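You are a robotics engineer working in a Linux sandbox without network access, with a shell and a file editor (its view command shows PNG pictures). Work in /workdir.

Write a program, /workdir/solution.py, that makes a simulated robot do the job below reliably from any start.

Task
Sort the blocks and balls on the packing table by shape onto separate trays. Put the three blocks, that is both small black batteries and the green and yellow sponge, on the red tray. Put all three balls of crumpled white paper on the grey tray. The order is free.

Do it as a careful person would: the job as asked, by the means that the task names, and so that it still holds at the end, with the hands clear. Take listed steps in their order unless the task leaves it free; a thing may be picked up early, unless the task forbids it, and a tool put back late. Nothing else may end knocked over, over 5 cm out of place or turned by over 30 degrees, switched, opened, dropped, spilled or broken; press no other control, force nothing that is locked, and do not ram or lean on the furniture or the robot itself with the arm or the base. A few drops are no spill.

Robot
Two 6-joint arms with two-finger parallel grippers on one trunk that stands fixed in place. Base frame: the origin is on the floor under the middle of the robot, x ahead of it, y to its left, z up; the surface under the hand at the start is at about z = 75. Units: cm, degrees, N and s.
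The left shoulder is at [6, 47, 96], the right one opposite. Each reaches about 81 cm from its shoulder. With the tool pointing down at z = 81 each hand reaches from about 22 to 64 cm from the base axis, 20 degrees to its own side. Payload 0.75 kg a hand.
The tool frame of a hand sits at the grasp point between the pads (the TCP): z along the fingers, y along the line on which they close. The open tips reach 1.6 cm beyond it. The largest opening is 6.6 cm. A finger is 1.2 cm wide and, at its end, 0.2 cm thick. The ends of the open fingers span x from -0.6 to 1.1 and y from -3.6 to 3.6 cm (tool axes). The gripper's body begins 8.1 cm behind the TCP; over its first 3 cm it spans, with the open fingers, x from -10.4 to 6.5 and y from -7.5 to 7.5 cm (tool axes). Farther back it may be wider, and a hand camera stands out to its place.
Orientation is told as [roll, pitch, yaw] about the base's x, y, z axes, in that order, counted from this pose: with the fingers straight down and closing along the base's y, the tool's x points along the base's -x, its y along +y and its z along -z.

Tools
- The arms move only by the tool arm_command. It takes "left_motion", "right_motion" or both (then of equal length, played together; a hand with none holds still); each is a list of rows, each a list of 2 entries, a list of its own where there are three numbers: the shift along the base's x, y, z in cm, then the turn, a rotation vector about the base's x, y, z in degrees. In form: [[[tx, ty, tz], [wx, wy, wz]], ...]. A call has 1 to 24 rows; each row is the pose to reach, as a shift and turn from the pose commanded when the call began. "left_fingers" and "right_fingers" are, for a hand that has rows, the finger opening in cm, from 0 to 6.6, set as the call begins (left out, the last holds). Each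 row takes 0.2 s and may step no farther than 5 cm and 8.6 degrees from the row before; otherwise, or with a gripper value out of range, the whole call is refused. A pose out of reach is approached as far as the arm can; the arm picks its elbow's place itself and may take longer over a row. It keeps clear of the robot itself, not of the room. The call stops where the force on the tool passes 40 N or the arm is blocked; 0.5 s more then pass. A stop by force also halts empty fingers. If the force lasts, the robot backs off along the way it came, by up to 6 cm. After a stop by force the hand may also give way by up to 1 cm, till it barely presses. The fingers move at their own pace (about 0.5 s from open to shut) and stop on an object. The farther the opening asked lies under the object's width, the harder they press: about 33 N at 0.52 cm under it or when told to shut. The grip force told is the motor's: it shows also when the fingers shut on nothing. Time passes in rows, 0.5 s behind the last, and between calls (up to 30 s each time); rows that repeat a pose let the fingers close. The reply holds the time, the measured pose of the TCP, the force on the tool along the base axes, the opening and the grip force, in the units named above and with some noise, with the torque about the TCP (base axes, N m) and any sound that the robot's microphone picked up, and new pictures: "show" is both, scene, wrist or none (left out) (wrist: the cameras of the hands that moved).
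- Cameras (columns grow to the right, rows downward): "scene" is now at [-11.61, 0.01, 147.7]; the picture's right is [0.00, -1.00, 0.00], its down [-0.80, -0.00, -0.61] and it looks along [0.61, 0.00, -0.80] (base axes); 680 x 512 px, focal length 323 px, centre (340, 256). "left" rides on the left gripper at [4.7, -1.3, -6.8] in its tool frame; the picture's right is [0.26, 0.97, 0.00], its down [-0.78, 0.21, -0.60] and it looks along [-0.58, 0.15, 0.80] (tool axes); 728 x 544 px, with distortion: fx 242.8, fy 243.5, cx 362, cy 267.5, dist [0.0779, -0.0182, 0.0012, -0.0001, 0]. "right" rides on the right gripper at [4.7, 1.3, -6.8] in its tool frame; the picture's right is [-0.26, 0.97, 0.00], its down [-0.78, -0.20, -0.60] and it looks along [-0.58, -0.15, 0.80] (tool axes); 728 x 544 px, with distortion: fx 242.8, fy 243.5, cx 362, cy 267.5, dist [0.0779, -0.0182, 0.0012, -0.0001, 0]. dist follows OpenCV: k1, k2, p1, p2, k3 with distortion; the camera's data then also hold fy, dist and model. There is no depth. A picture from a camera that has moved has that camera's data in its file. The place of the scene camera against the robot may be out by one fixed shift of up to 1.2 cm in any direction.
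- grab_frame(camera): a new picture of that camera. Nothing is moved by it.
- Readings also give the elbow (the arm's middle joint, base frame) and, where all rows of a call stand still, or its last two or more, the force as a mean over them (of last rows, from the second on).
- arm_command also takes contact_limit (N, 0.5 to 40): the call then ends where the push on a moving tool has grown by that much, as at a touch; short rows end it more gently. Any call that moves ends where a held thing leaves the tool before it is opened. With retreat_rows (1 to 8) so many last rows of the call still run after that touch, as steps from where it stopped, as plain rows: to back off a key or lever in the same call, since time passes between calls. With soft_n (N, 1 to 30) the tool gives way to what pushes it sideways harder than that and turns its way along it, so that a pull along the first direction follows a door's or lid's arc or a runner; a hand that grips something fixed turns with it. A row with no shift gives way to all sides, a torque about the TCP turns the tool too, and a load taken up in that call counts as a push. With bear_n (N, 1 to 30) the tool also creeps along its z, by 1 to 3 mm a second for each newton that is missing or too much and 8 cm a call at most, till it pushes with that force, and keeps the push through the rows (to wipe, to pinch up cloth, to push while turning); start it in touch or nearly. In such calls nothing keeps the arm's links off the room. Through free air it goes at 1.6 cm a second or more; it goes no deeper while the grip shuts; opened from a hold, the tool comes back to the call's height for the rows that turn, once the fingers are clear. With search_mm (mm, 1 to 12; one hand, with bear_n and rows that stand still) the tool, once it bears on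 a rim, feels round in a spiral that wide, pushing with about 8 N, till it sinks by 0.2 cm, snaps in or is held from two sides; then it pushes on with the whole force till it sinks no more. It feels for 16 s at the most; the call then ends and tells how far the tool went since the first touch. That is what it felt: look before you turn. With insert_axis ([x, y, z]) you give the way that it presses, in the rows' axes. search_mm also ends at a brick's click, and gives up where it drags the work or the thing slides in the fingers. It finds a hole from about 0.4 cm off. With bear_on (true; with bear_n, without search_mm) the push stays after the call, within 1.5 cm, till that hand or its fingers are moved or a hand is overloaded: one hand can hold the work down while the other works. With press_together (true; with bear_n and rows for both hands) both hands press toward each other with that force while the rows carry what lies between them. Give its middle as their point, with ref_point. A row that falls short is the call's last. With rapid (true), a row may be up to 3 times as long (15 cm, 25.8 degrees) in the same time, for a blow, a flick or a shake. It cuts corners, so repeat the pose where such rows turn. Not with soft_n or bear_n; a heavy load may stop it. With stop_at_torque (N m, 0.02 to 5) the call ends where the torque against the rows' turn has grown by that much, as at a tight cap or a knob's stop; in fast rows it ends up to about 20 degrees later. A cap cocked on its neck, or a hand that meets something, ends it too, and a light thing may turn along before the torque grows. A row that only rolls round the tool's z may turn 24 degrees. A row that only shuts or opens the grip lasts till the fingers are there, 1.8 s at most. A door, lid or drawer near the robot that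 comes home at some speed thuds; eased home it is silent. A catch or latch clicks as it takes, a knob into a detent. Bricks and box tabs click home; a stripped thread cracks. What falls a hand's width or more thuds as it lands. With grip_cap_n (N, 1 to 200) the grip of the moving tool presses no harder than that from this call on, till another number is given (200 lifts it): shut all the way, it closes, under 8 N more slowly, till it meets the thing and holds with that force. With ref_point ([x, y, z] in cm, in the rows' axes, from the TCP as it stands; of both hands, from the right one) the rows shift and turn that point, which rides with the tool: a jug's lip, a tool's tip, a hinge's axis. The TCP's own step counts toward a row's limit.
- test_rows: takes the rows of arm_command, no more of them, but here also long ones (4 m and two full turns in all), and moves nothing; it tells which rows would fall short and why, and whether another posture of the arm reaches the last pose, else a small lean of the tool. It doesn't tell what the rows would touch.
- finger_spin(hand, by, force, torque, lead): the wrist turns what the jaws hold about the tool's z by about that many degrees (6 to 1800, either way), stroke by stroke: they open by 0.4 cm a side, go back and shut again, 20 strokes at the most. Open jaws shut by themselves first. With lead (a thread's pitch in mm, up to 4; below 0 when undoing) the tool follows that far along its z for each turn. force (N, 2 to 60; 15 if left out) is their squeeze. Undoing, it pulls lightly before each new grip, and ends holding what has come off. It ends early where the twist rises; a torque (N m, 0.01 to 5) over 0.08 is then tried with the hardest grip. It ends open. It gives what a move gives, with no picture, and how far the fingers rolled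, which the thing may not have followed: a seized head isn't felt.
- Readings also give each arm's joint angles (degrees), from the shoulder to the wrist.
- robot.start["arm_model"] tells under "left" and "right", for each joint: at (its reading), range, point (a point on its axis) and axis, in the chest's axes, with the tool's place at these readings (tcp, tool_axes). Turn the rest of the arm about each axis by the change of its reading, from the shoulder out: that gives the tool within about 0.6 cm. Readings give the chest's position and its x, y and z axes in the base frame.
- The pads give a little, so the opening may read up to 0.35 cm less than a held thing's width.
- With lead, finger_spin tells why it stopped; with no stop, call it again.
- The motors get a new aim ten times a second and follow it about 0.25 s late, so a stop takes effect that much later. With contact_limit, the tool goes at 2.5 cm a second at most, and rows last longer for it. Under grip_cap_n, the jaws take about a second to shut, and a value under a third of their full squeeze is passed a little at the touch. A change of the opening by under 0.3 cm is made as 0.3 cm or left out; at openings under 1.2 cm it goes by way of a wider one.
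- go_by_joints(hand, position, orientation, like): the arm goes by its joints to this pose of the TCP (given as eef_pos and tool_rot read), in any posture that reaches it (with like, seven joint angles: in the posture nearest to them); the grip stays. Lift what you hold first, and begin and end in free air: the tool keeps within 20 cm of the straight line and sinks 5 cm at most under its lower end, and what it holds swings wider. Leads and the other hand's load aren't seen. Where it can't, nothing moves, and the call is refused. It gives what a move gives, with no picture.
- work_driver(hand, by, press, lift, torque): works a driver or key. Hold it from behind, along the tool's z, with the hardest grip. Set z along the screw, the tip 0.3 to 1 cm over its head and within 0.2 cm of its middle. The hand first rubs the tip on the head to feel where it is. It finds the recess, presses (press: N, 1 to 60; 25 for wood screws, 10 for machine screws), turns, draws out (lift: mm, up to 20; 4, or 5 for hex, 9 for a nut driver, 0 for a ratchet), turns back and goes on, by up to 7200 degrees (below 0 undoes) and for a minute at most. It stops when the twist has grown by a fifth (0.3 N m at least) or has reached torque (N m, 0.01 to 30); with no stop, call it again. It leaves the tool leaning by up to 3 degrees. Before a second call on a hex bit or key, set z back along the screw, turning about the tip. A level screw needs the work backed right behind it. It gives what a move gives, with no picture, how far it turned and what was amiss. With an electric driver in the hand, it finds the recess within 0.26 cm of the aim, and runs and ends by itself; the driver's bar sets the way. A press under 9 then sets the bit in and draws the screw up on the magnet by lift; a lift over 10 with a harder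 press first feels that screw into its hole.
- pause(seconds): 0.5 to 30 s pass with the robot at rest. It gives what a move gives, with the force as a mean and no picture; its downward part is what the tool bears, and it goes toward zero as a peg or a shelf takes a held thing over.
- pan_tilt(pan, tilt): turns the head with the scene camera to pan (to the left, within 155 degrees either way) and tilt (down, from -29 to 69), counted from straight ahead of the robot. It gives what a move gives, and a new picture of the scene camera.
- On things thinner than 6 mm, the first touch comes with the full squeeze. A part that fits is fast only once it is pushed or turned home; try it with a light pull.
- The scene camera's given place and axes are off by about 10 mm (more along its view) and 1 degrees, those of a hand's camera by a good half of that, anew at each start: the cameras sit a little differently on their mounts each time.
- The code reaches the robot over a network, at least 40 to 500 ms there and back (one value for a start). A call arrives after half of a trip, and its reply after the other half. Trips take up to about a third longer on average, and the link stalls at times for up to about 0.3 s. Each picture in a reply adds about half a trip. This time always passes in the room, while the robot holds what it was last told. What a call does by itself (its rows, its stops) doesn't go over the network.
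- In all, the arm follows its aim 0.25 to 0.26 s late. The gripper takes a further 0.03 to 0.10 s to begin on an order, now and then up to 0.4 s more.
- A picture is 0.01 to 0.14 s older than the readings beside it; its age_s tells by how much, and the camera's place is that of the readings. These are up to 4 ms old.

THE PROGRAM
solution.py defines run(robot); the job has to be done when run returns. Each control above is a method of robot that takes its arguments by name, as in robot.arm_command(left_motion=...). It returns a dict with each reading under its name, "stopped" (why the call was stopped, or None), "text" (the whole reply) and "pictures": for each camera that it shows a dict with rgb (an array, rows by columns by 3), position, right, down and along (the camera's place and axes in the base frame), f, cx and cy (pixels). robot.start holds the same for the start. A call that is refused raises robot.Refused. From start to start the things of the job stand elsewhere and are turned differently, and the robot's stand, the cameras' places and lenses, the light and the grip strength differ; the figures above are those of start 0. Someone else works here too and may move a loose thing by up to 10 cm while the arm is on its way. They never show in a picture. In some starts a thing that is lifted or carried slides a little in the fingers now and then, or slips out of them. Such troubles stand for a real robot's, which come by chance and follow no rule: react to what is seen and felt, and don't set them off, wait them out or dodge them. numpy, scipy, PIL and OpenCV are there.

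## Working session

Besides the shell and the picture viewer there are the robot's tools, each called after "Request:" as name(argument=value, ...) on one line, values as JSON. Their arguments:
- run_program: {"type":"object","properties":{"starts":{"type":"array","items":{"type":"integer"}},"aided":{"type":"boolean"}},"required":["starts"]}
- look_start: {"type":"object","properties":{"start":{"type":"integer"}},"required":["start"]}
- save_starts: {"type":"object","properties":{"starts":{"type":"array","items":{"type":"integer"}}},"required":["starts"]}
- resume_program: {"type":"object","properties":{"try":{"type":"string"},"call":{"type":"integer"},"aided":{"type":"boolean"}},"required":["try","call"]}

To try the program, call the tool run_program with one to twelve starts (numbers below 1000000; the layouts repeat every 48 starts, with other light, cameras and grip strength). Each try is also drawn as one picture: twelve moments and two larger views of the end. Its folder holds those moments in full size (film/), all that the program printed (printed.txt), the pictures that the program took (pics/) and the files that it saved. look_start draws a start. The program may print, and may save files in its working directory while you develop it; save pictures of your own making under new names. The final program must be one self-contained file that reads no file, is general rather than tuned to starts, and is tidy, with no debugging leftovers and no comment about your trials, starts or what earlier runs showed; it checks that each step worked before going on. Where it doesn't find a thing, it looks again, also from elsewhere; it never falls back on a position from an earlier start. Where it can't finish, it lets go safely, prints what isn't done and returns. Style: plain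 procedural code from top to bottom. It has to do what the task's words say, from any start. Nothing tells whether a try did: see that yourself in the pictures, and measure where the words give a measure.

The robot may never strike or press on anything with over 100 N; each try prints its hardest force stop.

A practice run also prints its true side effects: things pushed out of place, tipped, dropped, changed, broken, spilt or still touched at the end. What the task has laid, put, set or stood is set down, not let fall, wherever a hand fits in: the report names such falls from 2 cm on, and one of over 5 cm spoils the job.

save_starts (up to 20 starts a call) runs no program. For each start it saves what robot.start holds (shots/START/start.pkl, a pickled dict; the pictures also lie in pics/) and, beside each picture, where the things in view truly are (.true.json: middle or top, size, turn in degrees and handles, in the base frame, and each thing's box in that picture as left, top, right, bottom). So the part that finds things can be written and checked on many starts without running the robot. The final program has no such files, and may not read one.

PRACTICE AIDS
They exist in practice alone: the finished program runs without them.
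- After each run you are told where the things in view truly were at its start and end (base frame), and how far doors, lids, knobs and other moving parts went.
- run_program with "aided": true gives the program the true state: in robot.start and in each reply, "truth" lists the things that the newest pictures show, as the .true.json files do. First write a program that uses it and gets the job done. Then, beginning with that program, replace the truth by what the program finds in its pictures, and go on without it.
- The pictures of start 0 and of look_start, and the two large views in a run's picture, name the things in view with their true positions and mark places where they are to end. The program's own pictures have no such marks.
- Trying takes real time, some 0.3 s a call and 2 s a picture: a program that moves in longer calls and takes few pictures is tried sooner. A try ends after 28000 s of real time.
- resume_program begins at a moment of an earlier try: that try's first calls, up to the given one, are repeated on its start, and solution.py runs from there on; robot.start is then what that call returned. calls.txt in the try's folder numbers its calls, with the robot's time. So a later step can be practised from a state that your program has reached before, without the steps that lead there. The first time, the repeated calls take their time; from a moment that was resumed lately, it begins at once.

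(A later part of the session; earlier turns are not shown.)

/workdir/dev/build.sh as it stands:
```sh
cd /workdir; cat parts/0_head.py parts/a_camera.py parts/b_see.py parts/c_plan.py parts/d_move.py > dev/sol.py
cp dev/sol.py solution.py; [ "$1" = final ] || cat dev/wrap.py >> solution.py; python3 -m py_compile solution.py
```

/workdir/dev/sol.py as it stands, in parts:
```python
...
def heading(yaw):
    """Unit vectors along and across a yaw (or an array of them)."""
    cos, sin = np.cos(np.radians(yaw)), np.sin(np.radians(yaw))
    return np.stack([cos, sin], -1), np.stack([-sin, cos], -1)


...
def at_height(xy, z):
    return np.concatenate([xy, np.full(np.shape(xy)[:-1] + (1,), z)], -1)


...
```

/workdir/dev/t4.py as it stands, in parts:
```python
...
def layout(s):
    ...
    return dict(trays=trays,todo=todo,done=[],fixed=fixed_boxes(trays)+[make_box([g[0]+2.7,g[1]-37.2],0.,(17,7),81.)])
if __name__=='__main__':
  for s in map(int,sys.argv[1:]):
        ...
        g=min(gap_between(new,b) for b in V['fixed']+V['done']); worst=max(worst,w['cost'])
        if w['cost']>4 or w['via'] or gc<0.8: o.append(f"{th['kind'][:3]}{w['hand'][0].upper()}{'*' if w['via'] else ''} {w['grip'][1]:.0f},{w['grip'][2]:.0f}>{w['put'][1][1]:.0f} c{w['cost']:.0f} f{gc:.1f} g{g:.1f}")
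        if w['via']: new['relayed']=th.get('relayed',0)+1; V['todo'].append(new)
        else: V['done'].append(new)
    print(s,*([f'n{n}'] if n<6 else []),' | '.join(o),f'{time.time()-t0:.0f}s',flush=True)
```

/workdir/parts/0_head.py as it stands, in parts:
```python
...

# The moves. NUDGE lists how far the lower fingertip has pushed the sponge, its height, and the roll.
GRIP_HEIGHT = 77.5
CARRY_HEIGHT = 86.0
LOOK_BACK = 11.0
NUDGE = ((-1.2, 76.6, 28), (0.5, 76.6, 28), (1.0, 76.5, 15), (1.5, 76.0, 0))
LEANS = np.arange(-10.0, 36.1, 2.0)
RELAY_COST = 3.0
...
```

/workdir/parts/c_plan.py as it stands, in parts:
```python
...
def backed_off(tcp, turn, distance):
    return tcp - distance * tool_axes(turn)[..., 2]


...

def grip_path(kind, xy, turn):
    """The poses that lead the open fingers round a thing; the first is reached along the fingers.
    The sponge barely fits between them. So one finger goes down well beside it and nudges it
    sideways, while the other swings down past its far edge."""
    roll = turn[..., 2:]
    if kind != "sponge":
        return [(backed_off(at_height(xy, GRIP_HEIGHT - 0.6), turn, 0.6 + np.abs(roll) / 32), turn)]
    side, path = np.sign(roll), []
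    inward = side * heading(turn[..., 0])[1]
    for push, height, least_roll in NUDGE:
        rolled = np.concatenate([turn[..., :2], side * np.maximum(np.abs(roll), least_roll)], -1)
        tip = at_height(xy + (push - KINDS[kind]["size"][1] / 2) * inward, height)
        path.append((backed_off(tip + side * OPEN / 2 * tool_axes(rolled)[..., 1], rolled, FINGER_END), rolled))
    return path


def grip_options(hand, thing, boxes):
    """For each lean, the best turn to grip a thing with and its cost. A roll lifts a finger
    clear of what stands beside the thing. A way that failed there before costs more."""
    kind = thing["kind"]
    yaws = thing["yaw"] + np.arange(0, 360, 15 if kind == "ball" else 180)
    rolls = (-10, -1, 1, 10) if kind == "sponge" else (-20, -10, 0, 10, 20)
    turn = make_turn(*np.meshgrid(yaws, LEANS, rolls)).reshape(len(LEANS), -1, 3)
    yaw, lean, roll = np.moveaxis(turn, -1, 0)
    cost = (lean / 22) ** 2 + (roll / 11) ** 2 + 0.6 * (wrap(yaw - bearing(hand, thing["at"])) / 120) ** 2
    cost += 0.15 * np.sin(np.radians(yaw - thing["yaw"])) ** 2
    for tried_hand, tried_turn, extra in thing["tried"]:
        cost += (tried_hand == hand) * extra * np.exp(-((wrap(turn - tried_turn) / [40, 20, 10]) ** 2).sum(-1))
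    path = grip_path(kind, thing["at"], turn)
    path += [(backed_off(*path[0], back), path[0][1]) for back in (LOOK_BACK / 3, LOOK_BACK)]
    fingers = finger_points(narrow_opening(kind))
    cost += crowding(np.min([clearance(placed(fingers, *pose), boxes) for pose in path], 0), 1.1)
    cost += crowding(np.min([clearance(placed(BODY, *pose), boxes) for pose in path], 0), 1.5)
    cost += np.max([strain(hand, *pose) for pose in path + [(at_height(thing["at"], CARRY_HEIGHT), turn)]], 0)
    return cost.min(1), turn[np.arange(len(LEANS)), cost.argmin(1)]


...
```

View /tmp/a.png

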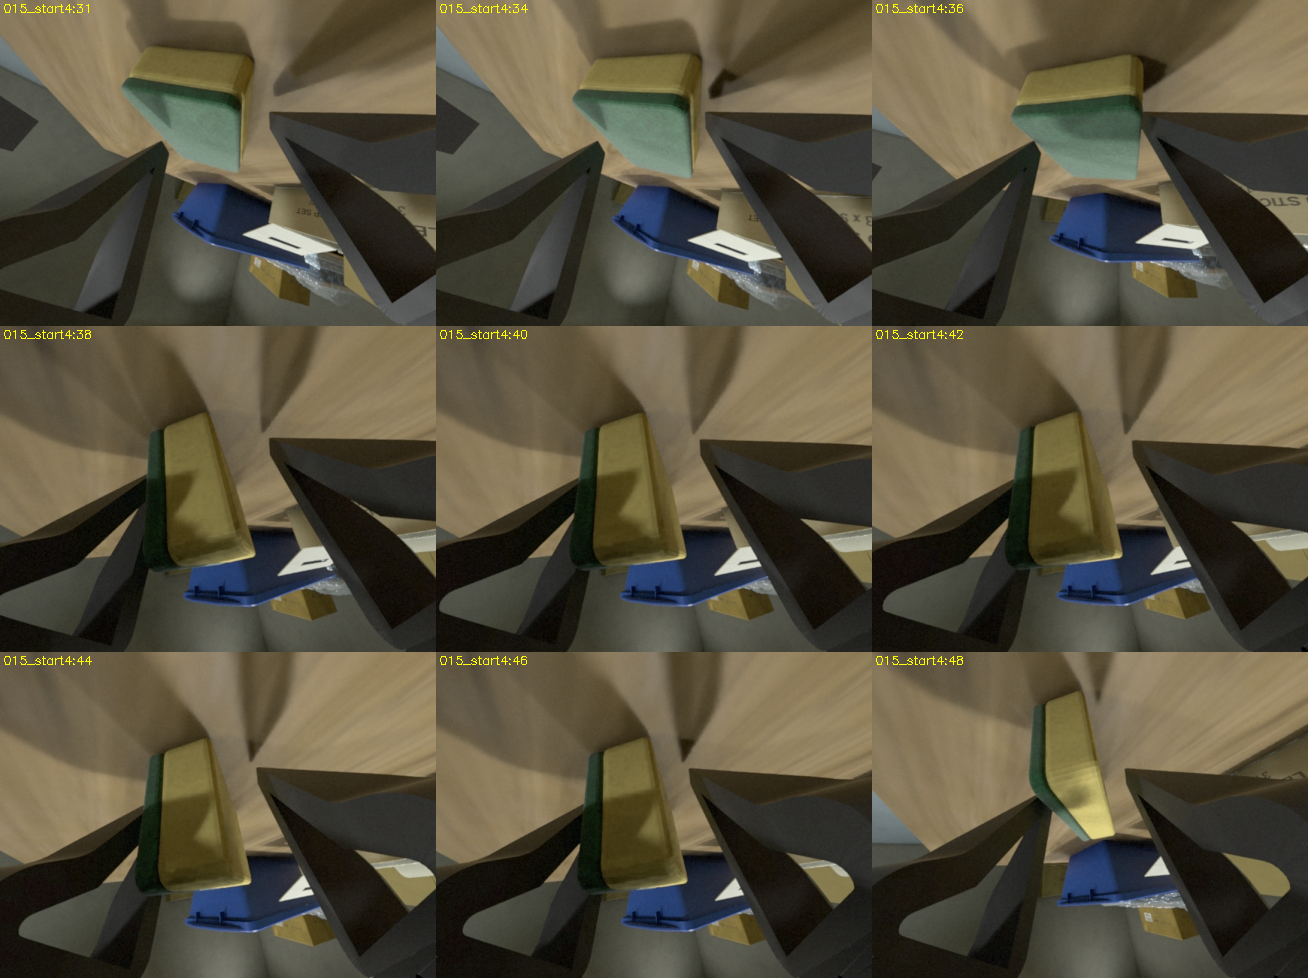

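```bash
cd /workdir; python3 - <<'EOF'
s=open('parts/c_plan.py').read()
old=s[s.index("def grip_path("):s.index("def grip_options(")]
new='''def grip_path(kind, xy, turn):
    """The poses that lead the open fingers round a thing; the first is reached along the fingers.
    The sponge barely fits between them and flips if one comes down on its edge,
    so they go down before its end and slide along its sides."""
    tcp = backed_off(at_height(xy, GRIP_HEIGHT - 0.6), turn, 0.6 + np.abs(turn[..., 2:]) / 32)
    along = at_height(heading(turn[..., 0])[0], 0.0)
    return [(tcp - short * along, turn) for short in ((RUN_UP, RUN_UP / 2, 0) if kind == "sponge" else (0,))]


'''
s=s.replace(old,new)
s=s.replace('rolls = (-10, -1, 1, 10) if kind == "sponge" else','rolls = (0,) if kind == "sponge" else')
open('parts/c_plan.py','w').write(s)
s=open('parts/0_head.py').read()
s=s.replace("# The moves. NUDGE lists how far the lower fingertip has pushed the sponge, its height, and the roll.\n","# The moves.\n")
s=s.replace("NUDGE = ((-1.2, 76.6, 28), (0.5, 76.6, 28), (1.0, 76.5, 15), (1.5, 76.0, 0))\n","RUN_UP = 7.0\n")
open('parts/0_head.py','w').write(s)
s=open('dev/t4.py').read()
s=s.replace("if w['cost']>4 or w['via'] or gc<0.8:","if (w['cost']>4 or w['via'] or gc<0.8) and (th['kind']=='sponge' or not SP):").replace("if __name__=='__main__':","import os; SP=os.environ.get('SP')\nif __name__=='__main__':")
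s=s.replace("    print(s,","    if o or not SP: print(s,")
open('dev/t4.py','w').write(s)
EOF
cat > dev/all4.sh <<'EOF'
cd /workdir; (python3 dev/t4.py $(seq 0 2 47) > /tmp/t4a.txt 2>&1 & python3 dev/t4.py $(seq 1 2 47) > /tmp/t4b.txt 2>&1; wait); cat /tmp/t4a.txt /tmp/t4b.txt | sort -n | sed -E 's/ [0-9]+s$//' | paste -sd';'
EOF
SP=1 sh dev/all4.sh; python3 - <<'EOF'
exec(open('/workdir/dev/t4.py').read().split("import os")[0])
print(*[f"{s}:{t['at'][0]:.0f},{t['at'][1]:.0f},{t['yaw']:.0f}" for s in range(48) for t in layout(s)['todo'] if t['kind']=='sponge'])
EOF
```

```text
0 spoR 26,0>32 c8 f4.1 g2.3;2 spoR 22,0>28 c4 f1.7 g2.1;4 spoR 26,0>32 c7 f1.6 g2.3;5 spoR 24,0>32 c7 f2.1 g1.9;9 spoR 2,0>2 c2 f0.8 g2.5;10 spoR 26,0>32 c7 f1.1 g2.3;12 spoR -10,0>0 c26 f-0.6 g2.0;13 spoR 22,0>28 c5 f1.7 g2.1;14 spoR 12,0>4 c11 f0.1 g2.2;15 spoR 28,0>34 c11 f5.8 g1.8;17 STUCK;20 spoR 22,0>28 c4 f3.2 g2.1;25 spoR 26,0>32 c7 f5.5 g2.3;26 spoR 22,0>28 c4 f3.2 g2.1;28 spoR -10,0>0 c58 f-1.7 g2.3;30 spoR 14,0>28 c8 f4.8 g2.1;31 spoR 22,0>28 c4 f4.4 g2.1;33 spoR -10,0>0 c40 f-1.0 g2.5;35 spoR -10,0>0 c58 f-1.6 g2.1;38 spoR 24,0>30 c9 f6.7 g1.3;39 spoR* -10,0>0 c28 f-0.7 g13.8 | spoR 6,0>22 c9 f0.5 g1.7;44 spoR 24,0>30 c5 f6.4 g2.1;45 spoR 26,0>32 c5 f2.2 g2.3;46 spoR 22,0>28 c4 f6.3 g2.1;47 spoR 24,0>30 c5 f3.5 g2.1
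0:33,-26,-24 1:26,-42,51 2:26,-31,-82 3:42,-43,-18 4:40,-31,-52 5:36,-31,-22 6:27,-40,-78 7:32,-33,-37 8:34,-36,12 9:26,-28,-85 10:48,-19,58 11:38,-42,28 12:28,-28,52 13:41,-30,-83 14:45,-38,2 15:39,-32,-72 16:41,-39,-31 17:26,-41,-6 18:30,-27,21 19:32,-21,58 20:30,-32,82 21:36,-26,20 22:38,-37,-8 23:33,-37,-88 24:38,-46,58 25:29,-22,-58 26:37,-34,-20 27:40,-32,16 28:26,-34,23 29:34,-34,-86 30:44,-28,41 31:37,-28,88 32:34,-36,-62 33:27,-39,23 34:44,-43,4 35:26,-26,33 36:44,-44,2 37:28,-43,-64 38:28,-31,-30 39:28,-27,30 40:27,-39,69 41:36,-41,84 42:30,-45,68 43:38,-36,-57 44:40,-38,-85 45:37,-35,-14 46:28,-26,-25 47:45,-30,56
```

```bash
cd /workdir && wc -l parts/*.py && cat parts/0_head.py parts/a_camera.py
```

```text
   53 parts/0_head.py
   86 parts/a_camera.py
  282 parts/b_see.py
  249 parts/c_plan.py
  376 parts/d_move.py
 1046 total
"""Sort the blocks onto the red tray and the paper balls onto the grey tray.

Each round looks at the table with the scene camera, plans one transfer, homes in on
the thing with the hand's camera, and sets it down by feel. Units: cm, degrees, N.
"""
import itertools

import cv2
import numpy as np
from scipy import ndimage
from scipy.optimize import least_squares, minimize
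from scipy.spatial.transform import Rotation

# The work. "round" is the radius of a thing's corners, "grip" the force to hold it with.
TABLE = 75.0
TRAYS = {"red": {"size": (34.0, 22.0), "top": 80.0, "round": 0.0},
         "grey": {"size": (24.0, 20.0), "top": 78.0, "round": 0.0}}
TRAY_FLOOR = 0.35
PER_TRAY = 3
KINDS = {"sponge": {"size": (9.0, 6.0), "top": 78.2, "round": 0.5, "tray": "red", "grip": 8},
         "battery": {"size": (7.0, 4.0), "top": 78.0, "round": 0.0, "tray": "red", "grip": 20},
         "long ball": {"size": (9.0, 5.0), "top": 79.0, "round": 2.3, "tray": "grey", "grip": 10},
         "ball": {"size": (5.5, 5.2), "top": 79.5, "round": 2.5, "tray": "grey", "grip": 10}}

# The robot. Points of the hand are in tool axes, those of a finger from its inner face.
HANDS = {"left": 1, "right": -1}
SHOULDER = np.array([6.0, 47.0, 96.0])
ARM_LENGTH, REACH, EASY_REACH, WRIST = 60.6, 59.0, 56.3, 20.0
DECK_EDGE, DECK_TOP = 18.0, 83.5
OPEN, FINGER_END = 6.6, 1.6
UP = np.array([0.0, 0.0, 1.0])
DOWN = np.diag([-1.0, 1.0, -1.0])
FINGER_EDGES = (((1.3, 1.29, -0.9), (0.8, 0.19, 1.6), 14),
                ((0.8, 0.0, 1.6), (-0.19, 0.0, 1.6), 5),
                ((-0.19, 0.0, 1.6), (-1.28, 0.3, -1.4), 14))
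FINGER = np.array([(0.3, 0.2, 1.6), (-1.0, 1.0, -0.5), (1.3, 1.1, -0.5), (-1.7, 1.6, -2.5),
                   (2.0, 1.8, -2.5), (-2.4, 2.0, -4.5), (3.2, 2.2, -4.5)])
BODY = np.array([(x, y, -6.8) for x in (-2.5, 2.5) for y in (-7.5, 7.5)]
                + [(x, y, z) for x, z in ((5.0, -6.7), (6.5, -7.7), (-10.4, -8.1), (-7.0, -8.1))
                   for y in (-2.0, 2.0)] + [(4.0, 0.0, -9.5)])

# The moves.
GRIP_HEIGHT = 77.5
CARRY_HEIGHT = 86.0
LOOK_BACK = 11.0
RUN_UP = 7.0
LEANS = np.arange(-10.0, 36.1, 2.0)
RELAY_COST = 3.0
TOO_COSTLY = 60.0
TRIES = 5
ROUNDS = 30


# ---------------------------------------------------------------- cameras

def camera_of(picture, mount=np.zeros(6)):
    """A picture with its lens and pose. mount corrects the pose: a shift in cm
    and a turn in degrees, both along the camera's own axes."""
    axes = np.array([picture["right"], picture["down"], picture["along"]], float)
    fx, fy = picture["f"], picture.get("fy", picture["f"])
    return {"rgb": picture["rgb"],
            "lens": np.array([[fx, 0, picture["cx"]], [0, fy, picture["cy"]], [0, 0, 1.0]]),
            "dist": np.array(picture.get("dist", np.zeros(5)), float),
            "at": np.array(picture["position"], float) + mount[:3] @ axes,
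            "axes": Rotation.from_rotvec(mount[3:], degrees=True).as_matrix() @ axes}


def project(cam, points):
    """Pixels of points (..., 3); far outside the picture for those out of view."""
    local = (np.asarray(points, float) - cam["at"]) @ cam["axes"].T
    depth = np.maximum(local[..., 2], 1e-3)
    x, y = local[..., 0] / depth, local[..., 1] / depth
    r2 = x * x + y * y
    k1, k2, p1, p2 = cam["dist"][:4]
    gain = 1 + k1 * r2 + k2 * r2 * r2
    bent = np.stack([x * gain + 2 * p1 * x * y + p2 * (r2 + 2 * x * x),
                     y * gain + 2 * p2 * x * y + p1 * (r2 + 2 * y * y)], -1)
    pixels = bent * np.diag(cam["lens"])[:2] + cam["lens"][:2, 2]
    return np.where((r2 < 3.4)[..., None], pixels, -1000.0)


def sample(image, pixels):
    return ndimage.map_coordinates(image, [pixels[..., 1], pixels[..., 0]], order=1, mode="nearest")


def find_edges(image, pixels, normals, reach):
    """The steepest rise of the image along each normal."""
    steps = np.arange(-reach - 1, reach + 1.01, 0.25)
    profile = sample(image, pixels[:, None] + normals[:, None] * steps[:, None])
    rise = profile[:, 8:] - profile[:, :-8]
    return pixels + normals * steps[4:-4][rise.argmax(1)][:, None]


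def finger_outline(cam, tcp, axes, opening=OPEN):
    """Pixels and outward normals along the outline of the fingers' ends."""
    pixels, normals = [], []
    for side in (1, -1):
        for start, end, count in FINGER_EDGES:
            line = np.linspace(start, end, count + 2)[1:-1] + [0, opening / 2, 0]
            seen = project(cam, tcp + (line * [1, side, 1]) @ axes.T)
            along = np.gradient(seen, axis=0)
            along /= np.linalg.norm(along, axis=1, keepdims=True) + 1e-9
            pixels.append(seen)
            normals.append(-side * np.c_[along[:, 1], -along[:, 0]])
    return np.vstack(pixels), np.vstack(normals)


def fit_mount(picture, tcp, axes, brightness):
    """How a hand's camera really sits on the hand, from the dark fingers in its pictures."""
    def outline(mount):
        return finger_outline(camera_of(picture, mount), tcp, axes)

    def contrast(mount):
        pixels, normals = outline(mount)
        step = sample(brightness, pixels + 5 * normals) - sample(brightness, pixels - 5 * normals)
        return np.clip(step, -1, 0.6).sum()

    across = np.arange(-1.8, 1.81, 0.15)
    mount = max((np.array([x, y, z, 0, 0, 0]) for x in across for y in across
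                 for z in (-1.2, -0.6, 0, 0.6, 1.2)), key=contrast)
    for reach in (10, 6, 3):
        pixels, normals = outline(mount)
        edges = find_edges(brightness, pixels, normals, reach)
        mount = least_squares(lambda m: np.r_[((outline(m)[0] - edges) * normals).sum(1), m],
                              mount, loss="cauchy", f_scale=0.8).x
    return mount


def finger_mask(cam, tcp, axes, opening):
    """The pixels that the fingers, and the hand behind them, may cover."""
    height, width = cam["rgb"].shape[:2]
    mask = np.zeros((height, width), np.uint8)
    outlines = sorted(np.split(finger_outline(cam, tcp, axes, opening)[0], 2), key=lambda line: line[:, 0].mean())
    for outline, side in zip(outlines, (0, width)):
        foot = outline[-1] + 4 * (outline[-1] - outline[-8])
        polygon = np.vstack([outline, foot, (side, height + 200), (side, outline[0, 1] - 25)])
        cv2.fillPoly(mask, [polygon.round().astype(np.int32)], 1)
    return morph(mask, cv2.MORPH_DILATE, disc(3))
```

```bash
cd /workdir && cat parts/c_plan.py
```

```text
# ---------------------------------------------------------------- planning
# The tool's turn is [yaw, lean, roll]. Leaning, the fingers point out along the yaw;
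# rolling, the left finger rises. All functions here also take arrays of poses.

def wrap(angle, period=360.0):
    return (angle + period / 2) % period - period / 2


def make_turn(yaw, lean, roll=0.0):
    return np.stack(np.broadcast_arrays(yaw, lean, roll), -1).astype(float)


def tool_axes(turn):
    """The tool's axes as the columns of a matrix."""
    along, across = (at_height(axis, 0.0) for axis in heading(turn[..., 0]))
    lean, roll = np.radians(turn[..., 1:2]), np.radians(turn[..., 2:3])
    across, up = np.cos(roll) * across + np.sin(roll) * UP, np.cos(roll) * UP - np.sin(roll) * across
    fingers = np.sin(lean) * along - np.cos(lean) * up
    return np.stack([np.cross(across, fingers), across, fingers], -1)


def backed_off(tcp, turn, distance):
    return tcp - distance * tool_axes(turn)[..., 2]


def bearing(hand, xy):
    """The yaw in which a place lies from a hand's shoulder."""
    offset = np.asarray(xy)[..., :2] - SHOULDER[:2] * [1, HANDS[hand]]
    return np.degrees(np.arctan2(offset[..., 1], offset[..., 0]))


def strain(hand, tcp, turn):
    """The cost of a pose to the arm, infinite near its joints' limits. A stretched arm costs, as the
    friction in its elbow then reads as a force large enough to stop it."""
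    fingers = tool_axes(turn)[..., 2]
    wrist = tcp - WRIST * fingers
    offset = wrist - SHOULDER * [1, HANDS[hand], 1]
    span = np.linalg.norm(offset, axis=-1)
    slope = (np.arcsin(offset[..., 2] / span) - np.arccos(np.minimum(span / ARM_LENGTH, 1)))[..., None]
    forearm = np.cos(slope) * at_height(heading(bearing(hand, wrist))[0], 0.0) + np.sin(slope) * UP
    bend = np.degrees(np.arccos(np.clip((forearm * fingers).sum(-1), -1, 1)))
    twist = wrap(turn[..., 0] - bearing(hand, wrist))
    fits = (span < REACH) & (span > 16) & (bend > 18) & (bend < 118) & (np.abs(twist) < 150)
    return np.where(fits, (np.maximum(span - EASY_REACH, 0) / 1.5) ** 2, np.inf)


def clearance(points, boxes):
    """The least distance of a set of points (..., n, 3) from the boxes."""
    least = 10.0
    for box in boxes:
        aside, above = box_distance(points[..., :2], box), points[..., 2] - box["top"]
        gap = np.hypot(np.maximum(aside, 0), np.maximum(above, 0)) + np.minimum(np.maximum(aside, above), 0)
        least = np.minimum(least, gap.min(-1))
    return least


def gap_between(first, second):
    """The gap between two boxes on the table, below zero where they overlap."""
    offset = second["at"] - first["at"]
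    direct = offset / (np.linalg.norm(offset, axis=-1, keepdims=True) + 1e-9)

    def extent(box, way):
        return box["round"] + sum(np.abs((way * axis).sum(-1)) * (size / 2 - box["round"])
                                  for axis, size in zip(heading(box["yaw"]), box["size"]))

    return np.max([np.abs((offset * way).sum(-1)) - extent(first, way) - extent(second, way)
                   for way in (direct, *heading(first["yaw"]), *heading(second["yaw"]))], 0)


def crowding(gap, wanted):
    """The cost of having less room than wanted."""
    return 4 * np.maximum(wanted - gap, 0) ** 2 + 12 * np.maximum(0.5 - gap, 0)


def finger_points(opening):
    return np.vstack([(FINGER + [0, opening / 2, 0]) * [1, side, 1] for side in (1, -1)])


def placed(points, tcp, turn):
    return tcp[..., None, :] + points @ np.swapaxes(tool_axes(turn), -1, -2)


def narrow_opening(kind):
    return min(OPEN, KINDS[kind]["size"][1] + 1.5)


def robot_boxes():
    """The robot's deck and the bases of its arms."""
    bases = [make_box(SHOULDER[:2] * [1, side], 0.0, (17, 17), 100.0) for side in HANDS.values()]
    return bases + [make_box([DECK_EDGE - 20, 0], 0.0, (40, 200), DECK_TOP)]


def fixed_boxes(trays):
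    """The trays' walls, and the stock that stands beside the trays."""
    boxes = []
    for tray in trays.values():
        (length, width), (along, across) = tray["size"], heading(tray["yaw"])
        for side in (1, -1):
            boxes.append(make_box(tray["at"] + side * along * (length / 2 - 0.2), tray["yaw"], (0.4, width), tray["top"]))
            boxes.append(make_box(tray["at"] + side * across * (width / 2 - 0.2), tray["yaw"], (length, 0.4), tray["top"]))
    front, right = trays["red"]["at"] - np.divide(trays["red"]["size"], 2)
    return boxes + [make_box([front + 25, right - 21], 0.0, (40, 40), 81.0)]


def grip_path(kind, xy, turn):
    """The poses that lead the open fingers round a thing; the first is reached along the fingers.
    The sponge barely fits between them and flips if one comes down on its edge,
    so they go down before its end and slide along its sides."""
    tcp = backed_off(at_height(xy, GRIP_HEIGHT - 0.6), turn, 0.6 + np.abs(turn[..., 2:]) / 32)
    along = at_height(heading(turn[..., 0])[0], 0.0)
    return [(tcp - short * along, turn) for short in ((RUN_UP, RUN_UP / 2, 0) if kind == "sponge" else (0,))]


def grip_options(hand, thing, boxes):
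    """For each lean, the best turn to grip a thing with and its cost. A roll lifts a finger
    clear of what stands beside the thing. A way that failed there before costs more."""
    kind = thing["kind"]
    yaws = thing["yaw"] + np.arange(0, 360, 15 if kind == "ball" else 180)
    rolls = (0,) if kind == "sponge" else (-20, -10, 0, 10, 20)
    turn = make_turn(*np.meshgrid(yaws, LEANS, rolls)).reshape(len(LEANS), -1, 3)
    yaw, lean, roll = np.moveaxis(turn, -1, 0)
    cost = (lean / 22) ** 2 + (roll / 11) ** 2 + 0.6 * (wrap(yaw - bearing(hand, thing["at"])) / 120) ** 2
    cost += 0.15 * np.sin(np.radians(yaw - thing["yaw"])) ** 2
    for tried_hand, tried_turn, extra in thing["tried"]:
        cost += (tried_hand == hand) * extra * np.exp(-((wrap(turn - tried_turn) / [40, 20, 10]) ** 2).sum(-1))
    path = grip_path(kind, thing["at"], turn)
    path += [(backed_off(*path[0], back), path[0][1]) for back in (LOOK_BACK / 3, LOOK_BACK)]
    fingers = finger_points(narrow_opening(kind))
    cost += crowding(np.min([clearance(placed(fingers, *pose), boxes) for pose in path], 0), 1.1)
    cost += crowding(np.min([clearance(placed(BODY, *pose), boxes) for pose in path], 0), 1.5)
    cost += np.max([strain(hand, *pose) for pose in path + [(at_height(thing["at"], CARRY_HEIGHT), turn)]], 0)
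    return cost.min(1), turn[np.arange(len(LEANS)), cost.argmin(1)]


def put_options(hand, kind, spots, yaws, boxes, room):
    """The ways to set a thing down on the spots, each with the lean that suits it best.
    Returns places, turns and costs."""
    xy, yaw = np.repeat(spots, len(yaws), 0), np.tile(np.array(yaws, float), len(spots))
    gap = np.min([gap_between({**KINDS[kind], "at": xy, "yaw": yaw}, box) for box in boxes], 0)
    xy, yaw, gap = xy[gap > 0.4], yaw[gap > 0.4], gap[gap > 0.4]
    leans = LEANS[LEANS >= 0]
    cost = strain(hand, at_height(xy, CARRY_HEIGHT)[:, None], make_turn(yaw[:, None], leans))
    cost += (leans / 22) ** 2 + (leans / 32) ** 8
    turn, cost = make_turn(yaw, leans[cost.argmin(1)]), cost.min(1)
    xy, turn, gap, cost = (a[np.isfinite(cost)] for a in (xy, turn, gap, cost))
    tcp = at_height(xy, GRIP_HEIGHT + TRAY_FLOOR)
    cost += 0.6 * crowding(gap, room) + 0.3 * (wrap(turn[:, 0] - bearing(hand, xy)) / 90) ** 2
    cost += 0.6 * crowding(clearance(placed(finger_points(narrow_opening(kind)), tcp, turn), boxes), 1.2)
    cost += crowding(clearance(placed(BODY, tcp, turn), boxes), 1.3)
    return xy, turn, cost


def match_leans(kind, grip_cost, put_lean):
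    """A thing comes down tilted by the change of the lean. For each put, the cheapest grip."""
    tilt = np.abs(put_lean[:, None] - LEANS)
    scale, most = (40, 40) if kind == "ball" else (11, 16)
    cost = np.where(tilt <= most, grip_cost + (tilt / scale) ** 2, np.inf)
    return cost.min(1), cost.argmin(1)


def transfers(thing, boxes, puts):
    """The cheapest ways for a thing into its tray, about one for each spot. Where "via" is set,
    that hand has to lay the thing out first."""
    kind = thing["kind"]
    grips = {hand: grip_options(hand, thing, boxes) for hand in HANDS}
    via = min(HANDS, key=lambda hand: grips[hand][0].min())
    best = {}
    for hand, (grip_cost, grip_turn) in grips.items():
        xy, turn, cost = puts[hand, kind]
        direct, index = match_leans(kind, grip_cost, turn[:, 1])
        relayed = match_leans(kind, (LEANS / 22) ** 2, turn[:, 1])[0] + grips[via][0].min()
        relayed += RELAY_COST * (1 + 3 * thing["relayed"])
        total = cost + np.minimum(direct, relayed)
        for i in np.argsort(total)[:np.sum(total < TOO_COSTLY)]:
            best.setdefault((hand, *np.round(xy[i] / 1.4), round(turn[i, 0] / 30)),
                            {"thing": thing, "hand": hand, "cost": total[i], "floor": TRAY_FLOOR,
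                             "via": via if relayed[i] < direct[i] else None,
                             "grip": grip_turn[index[i]], "put": (xy[i], turn[i])})
    return sorted(best.values(), key=lambda way: way["cost"])[:260]


def hindrance(first, second):
    """For each pair of ways, the cost of how near the first's thing and fingers come to the second's thing."""
    (xy, turn), (other_xy, other_turn) = (map(np.array, zip(*(way["put"] for way in ways))) for ways in (first, second))
    kind, other = first[0]["thing"]["kind"], second[0]["thing"]
    gap = gap_between({**KINDS[kind], "at": xy[:, None], "yaw": turn[:, :1]}, {**other, "at": other_xy, "yaw": other_turn[:, 0]})
    fingers = placed(finger_points(narrow_opening(kind)), at_height(xy, GRIP_HEIGHT), turn)
    room = clearance(fingers[:, None], [{**other, "at": other_xy[:, None], "yaw": other_turn[:, :1]}])
    return 0.3 * crowding(gap, 2.0) + 0.3 * crowding(room, 1.2) + TOO_COSTLY * (gap < 0.4)


def share_tray(options):
    """One way for each thing, such that all of them fit the tray together at the least cost."""
    count = len(options)
    total = np.zeros([1] * count, np.float32)
    for i, ways in enumerate(options):
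        costs = np.array([way["cost"] for way in ways], np.float32)
        total = total + np.expand_dims(costs, [k for k in range(count) if k != i])
    for i, j in itertools.combinations(range(count), 2):
        pair = (hindrance(options[i], options[j]) + hindrance(options[j], options[i]).T).astype(np.float32)
        total += np.expand_dims(pair, [k for k in range(count) if k not in (i, j)])
    return [ways[i] for ways, i in zip(options, np.unravel_index(total.argmin(), total.shape))]


def relay(way, boxes):
    """A transfer that lays the thing on free table, lined up for the hand that takes it on."""
    thing, giver, taker = way["thing"], way["via"], way["hand"]
    spots = grid(28, 43, -24, 25, 1.5).reshape(-1, 2)
    spots = spots[strain(taker, at_height(spots, CARRY_HEIGHT), make_turn(bearing(taker, spots), 8.0)) == 0]
    xy, turn, cost = put_options(giver, thing["kind"], spots, np.arange(-180, 180, 15), boxes, 3.5)
    grip_cost, grip_turn = grip_options(giver, thing, boxes)
    direct, index = match_leans(thing["kind"], grip_cost, turn[:, 1])
    askew = wrap(turn[:, 0] - bearing(taker, xy), 180)
    next_turn = make_turn(bearing(taker, xy) + askew, max(way["put"][1][1] - 6, 0.0))
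    cost += direct + (askew / 30) ** 2
    cost += crowding(clearance(placed(BODY, at_height(xy, GRIP_HEIGHT), next_turn), boxes), 2.5)
    if not (cost < TOO_COSTLY).any():
        return None
    i = cost.argmin()
    return {"thing": thing, "hand": giver, "cost": cost[i], "floor": 0.0, "via": giver,
            "grip": grip_turn[index[i]], "put": (xy[i], turn[i])}


def obstacles(view, thing, shift=0.0):
    """What stands round a thing, shifted as the thing's own place has been corrected, and the robot."""
    others = view["fixed"] + [other for other in view["todo"] + view["done"] if other is not thing]
    return [{**box, "at": box["at"] + shift} for box in others] + robot_boxes()


def plan(view):
    """The next transfer, or None. Things that gave trouble come last."""
    chosen = []
    for name, tray in view["trays"].items():
        things = [thing for thing in view["todo"] if thing["tray"] == name][:PER_TRAY]
        length, width = tray["size"]
        local = grid(-length / 2 + 3, 6, -width / 2 + 3, width / 2 - 2.9, 0.7).reshape(-1, 2)
        spots = tray["at"] + local @ np.array(heading(tray["yaw"]))
        boxes = view["fixed"] + view["done"] + [thing for thing in view["todo"] if tray_under(thing["at"], view["trays"])]
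        puts = {(hand, kind): put_options(hand, kind, spots, tray["yaw"] - side * np.arange(-15, 91, 15), boxes, 2.4)
                for hand, side in HANDS.items() for kind in {thing["kind"] for thing in things}}
        options = [transfers(thing, obstacles(view, thing), puts) for thing in things]
        if any(options):
            chosen += share_tray([ways for ways in options if ways])
    for way in sorted(chosen, key=lambda way: (len(way["thing"]["tried"]), way["via"] is not None, way["cost"])):
        way = relay(way, obstacles(view, way["thing"])) if way["via"] else way
        if way:
            return way
    return None
```

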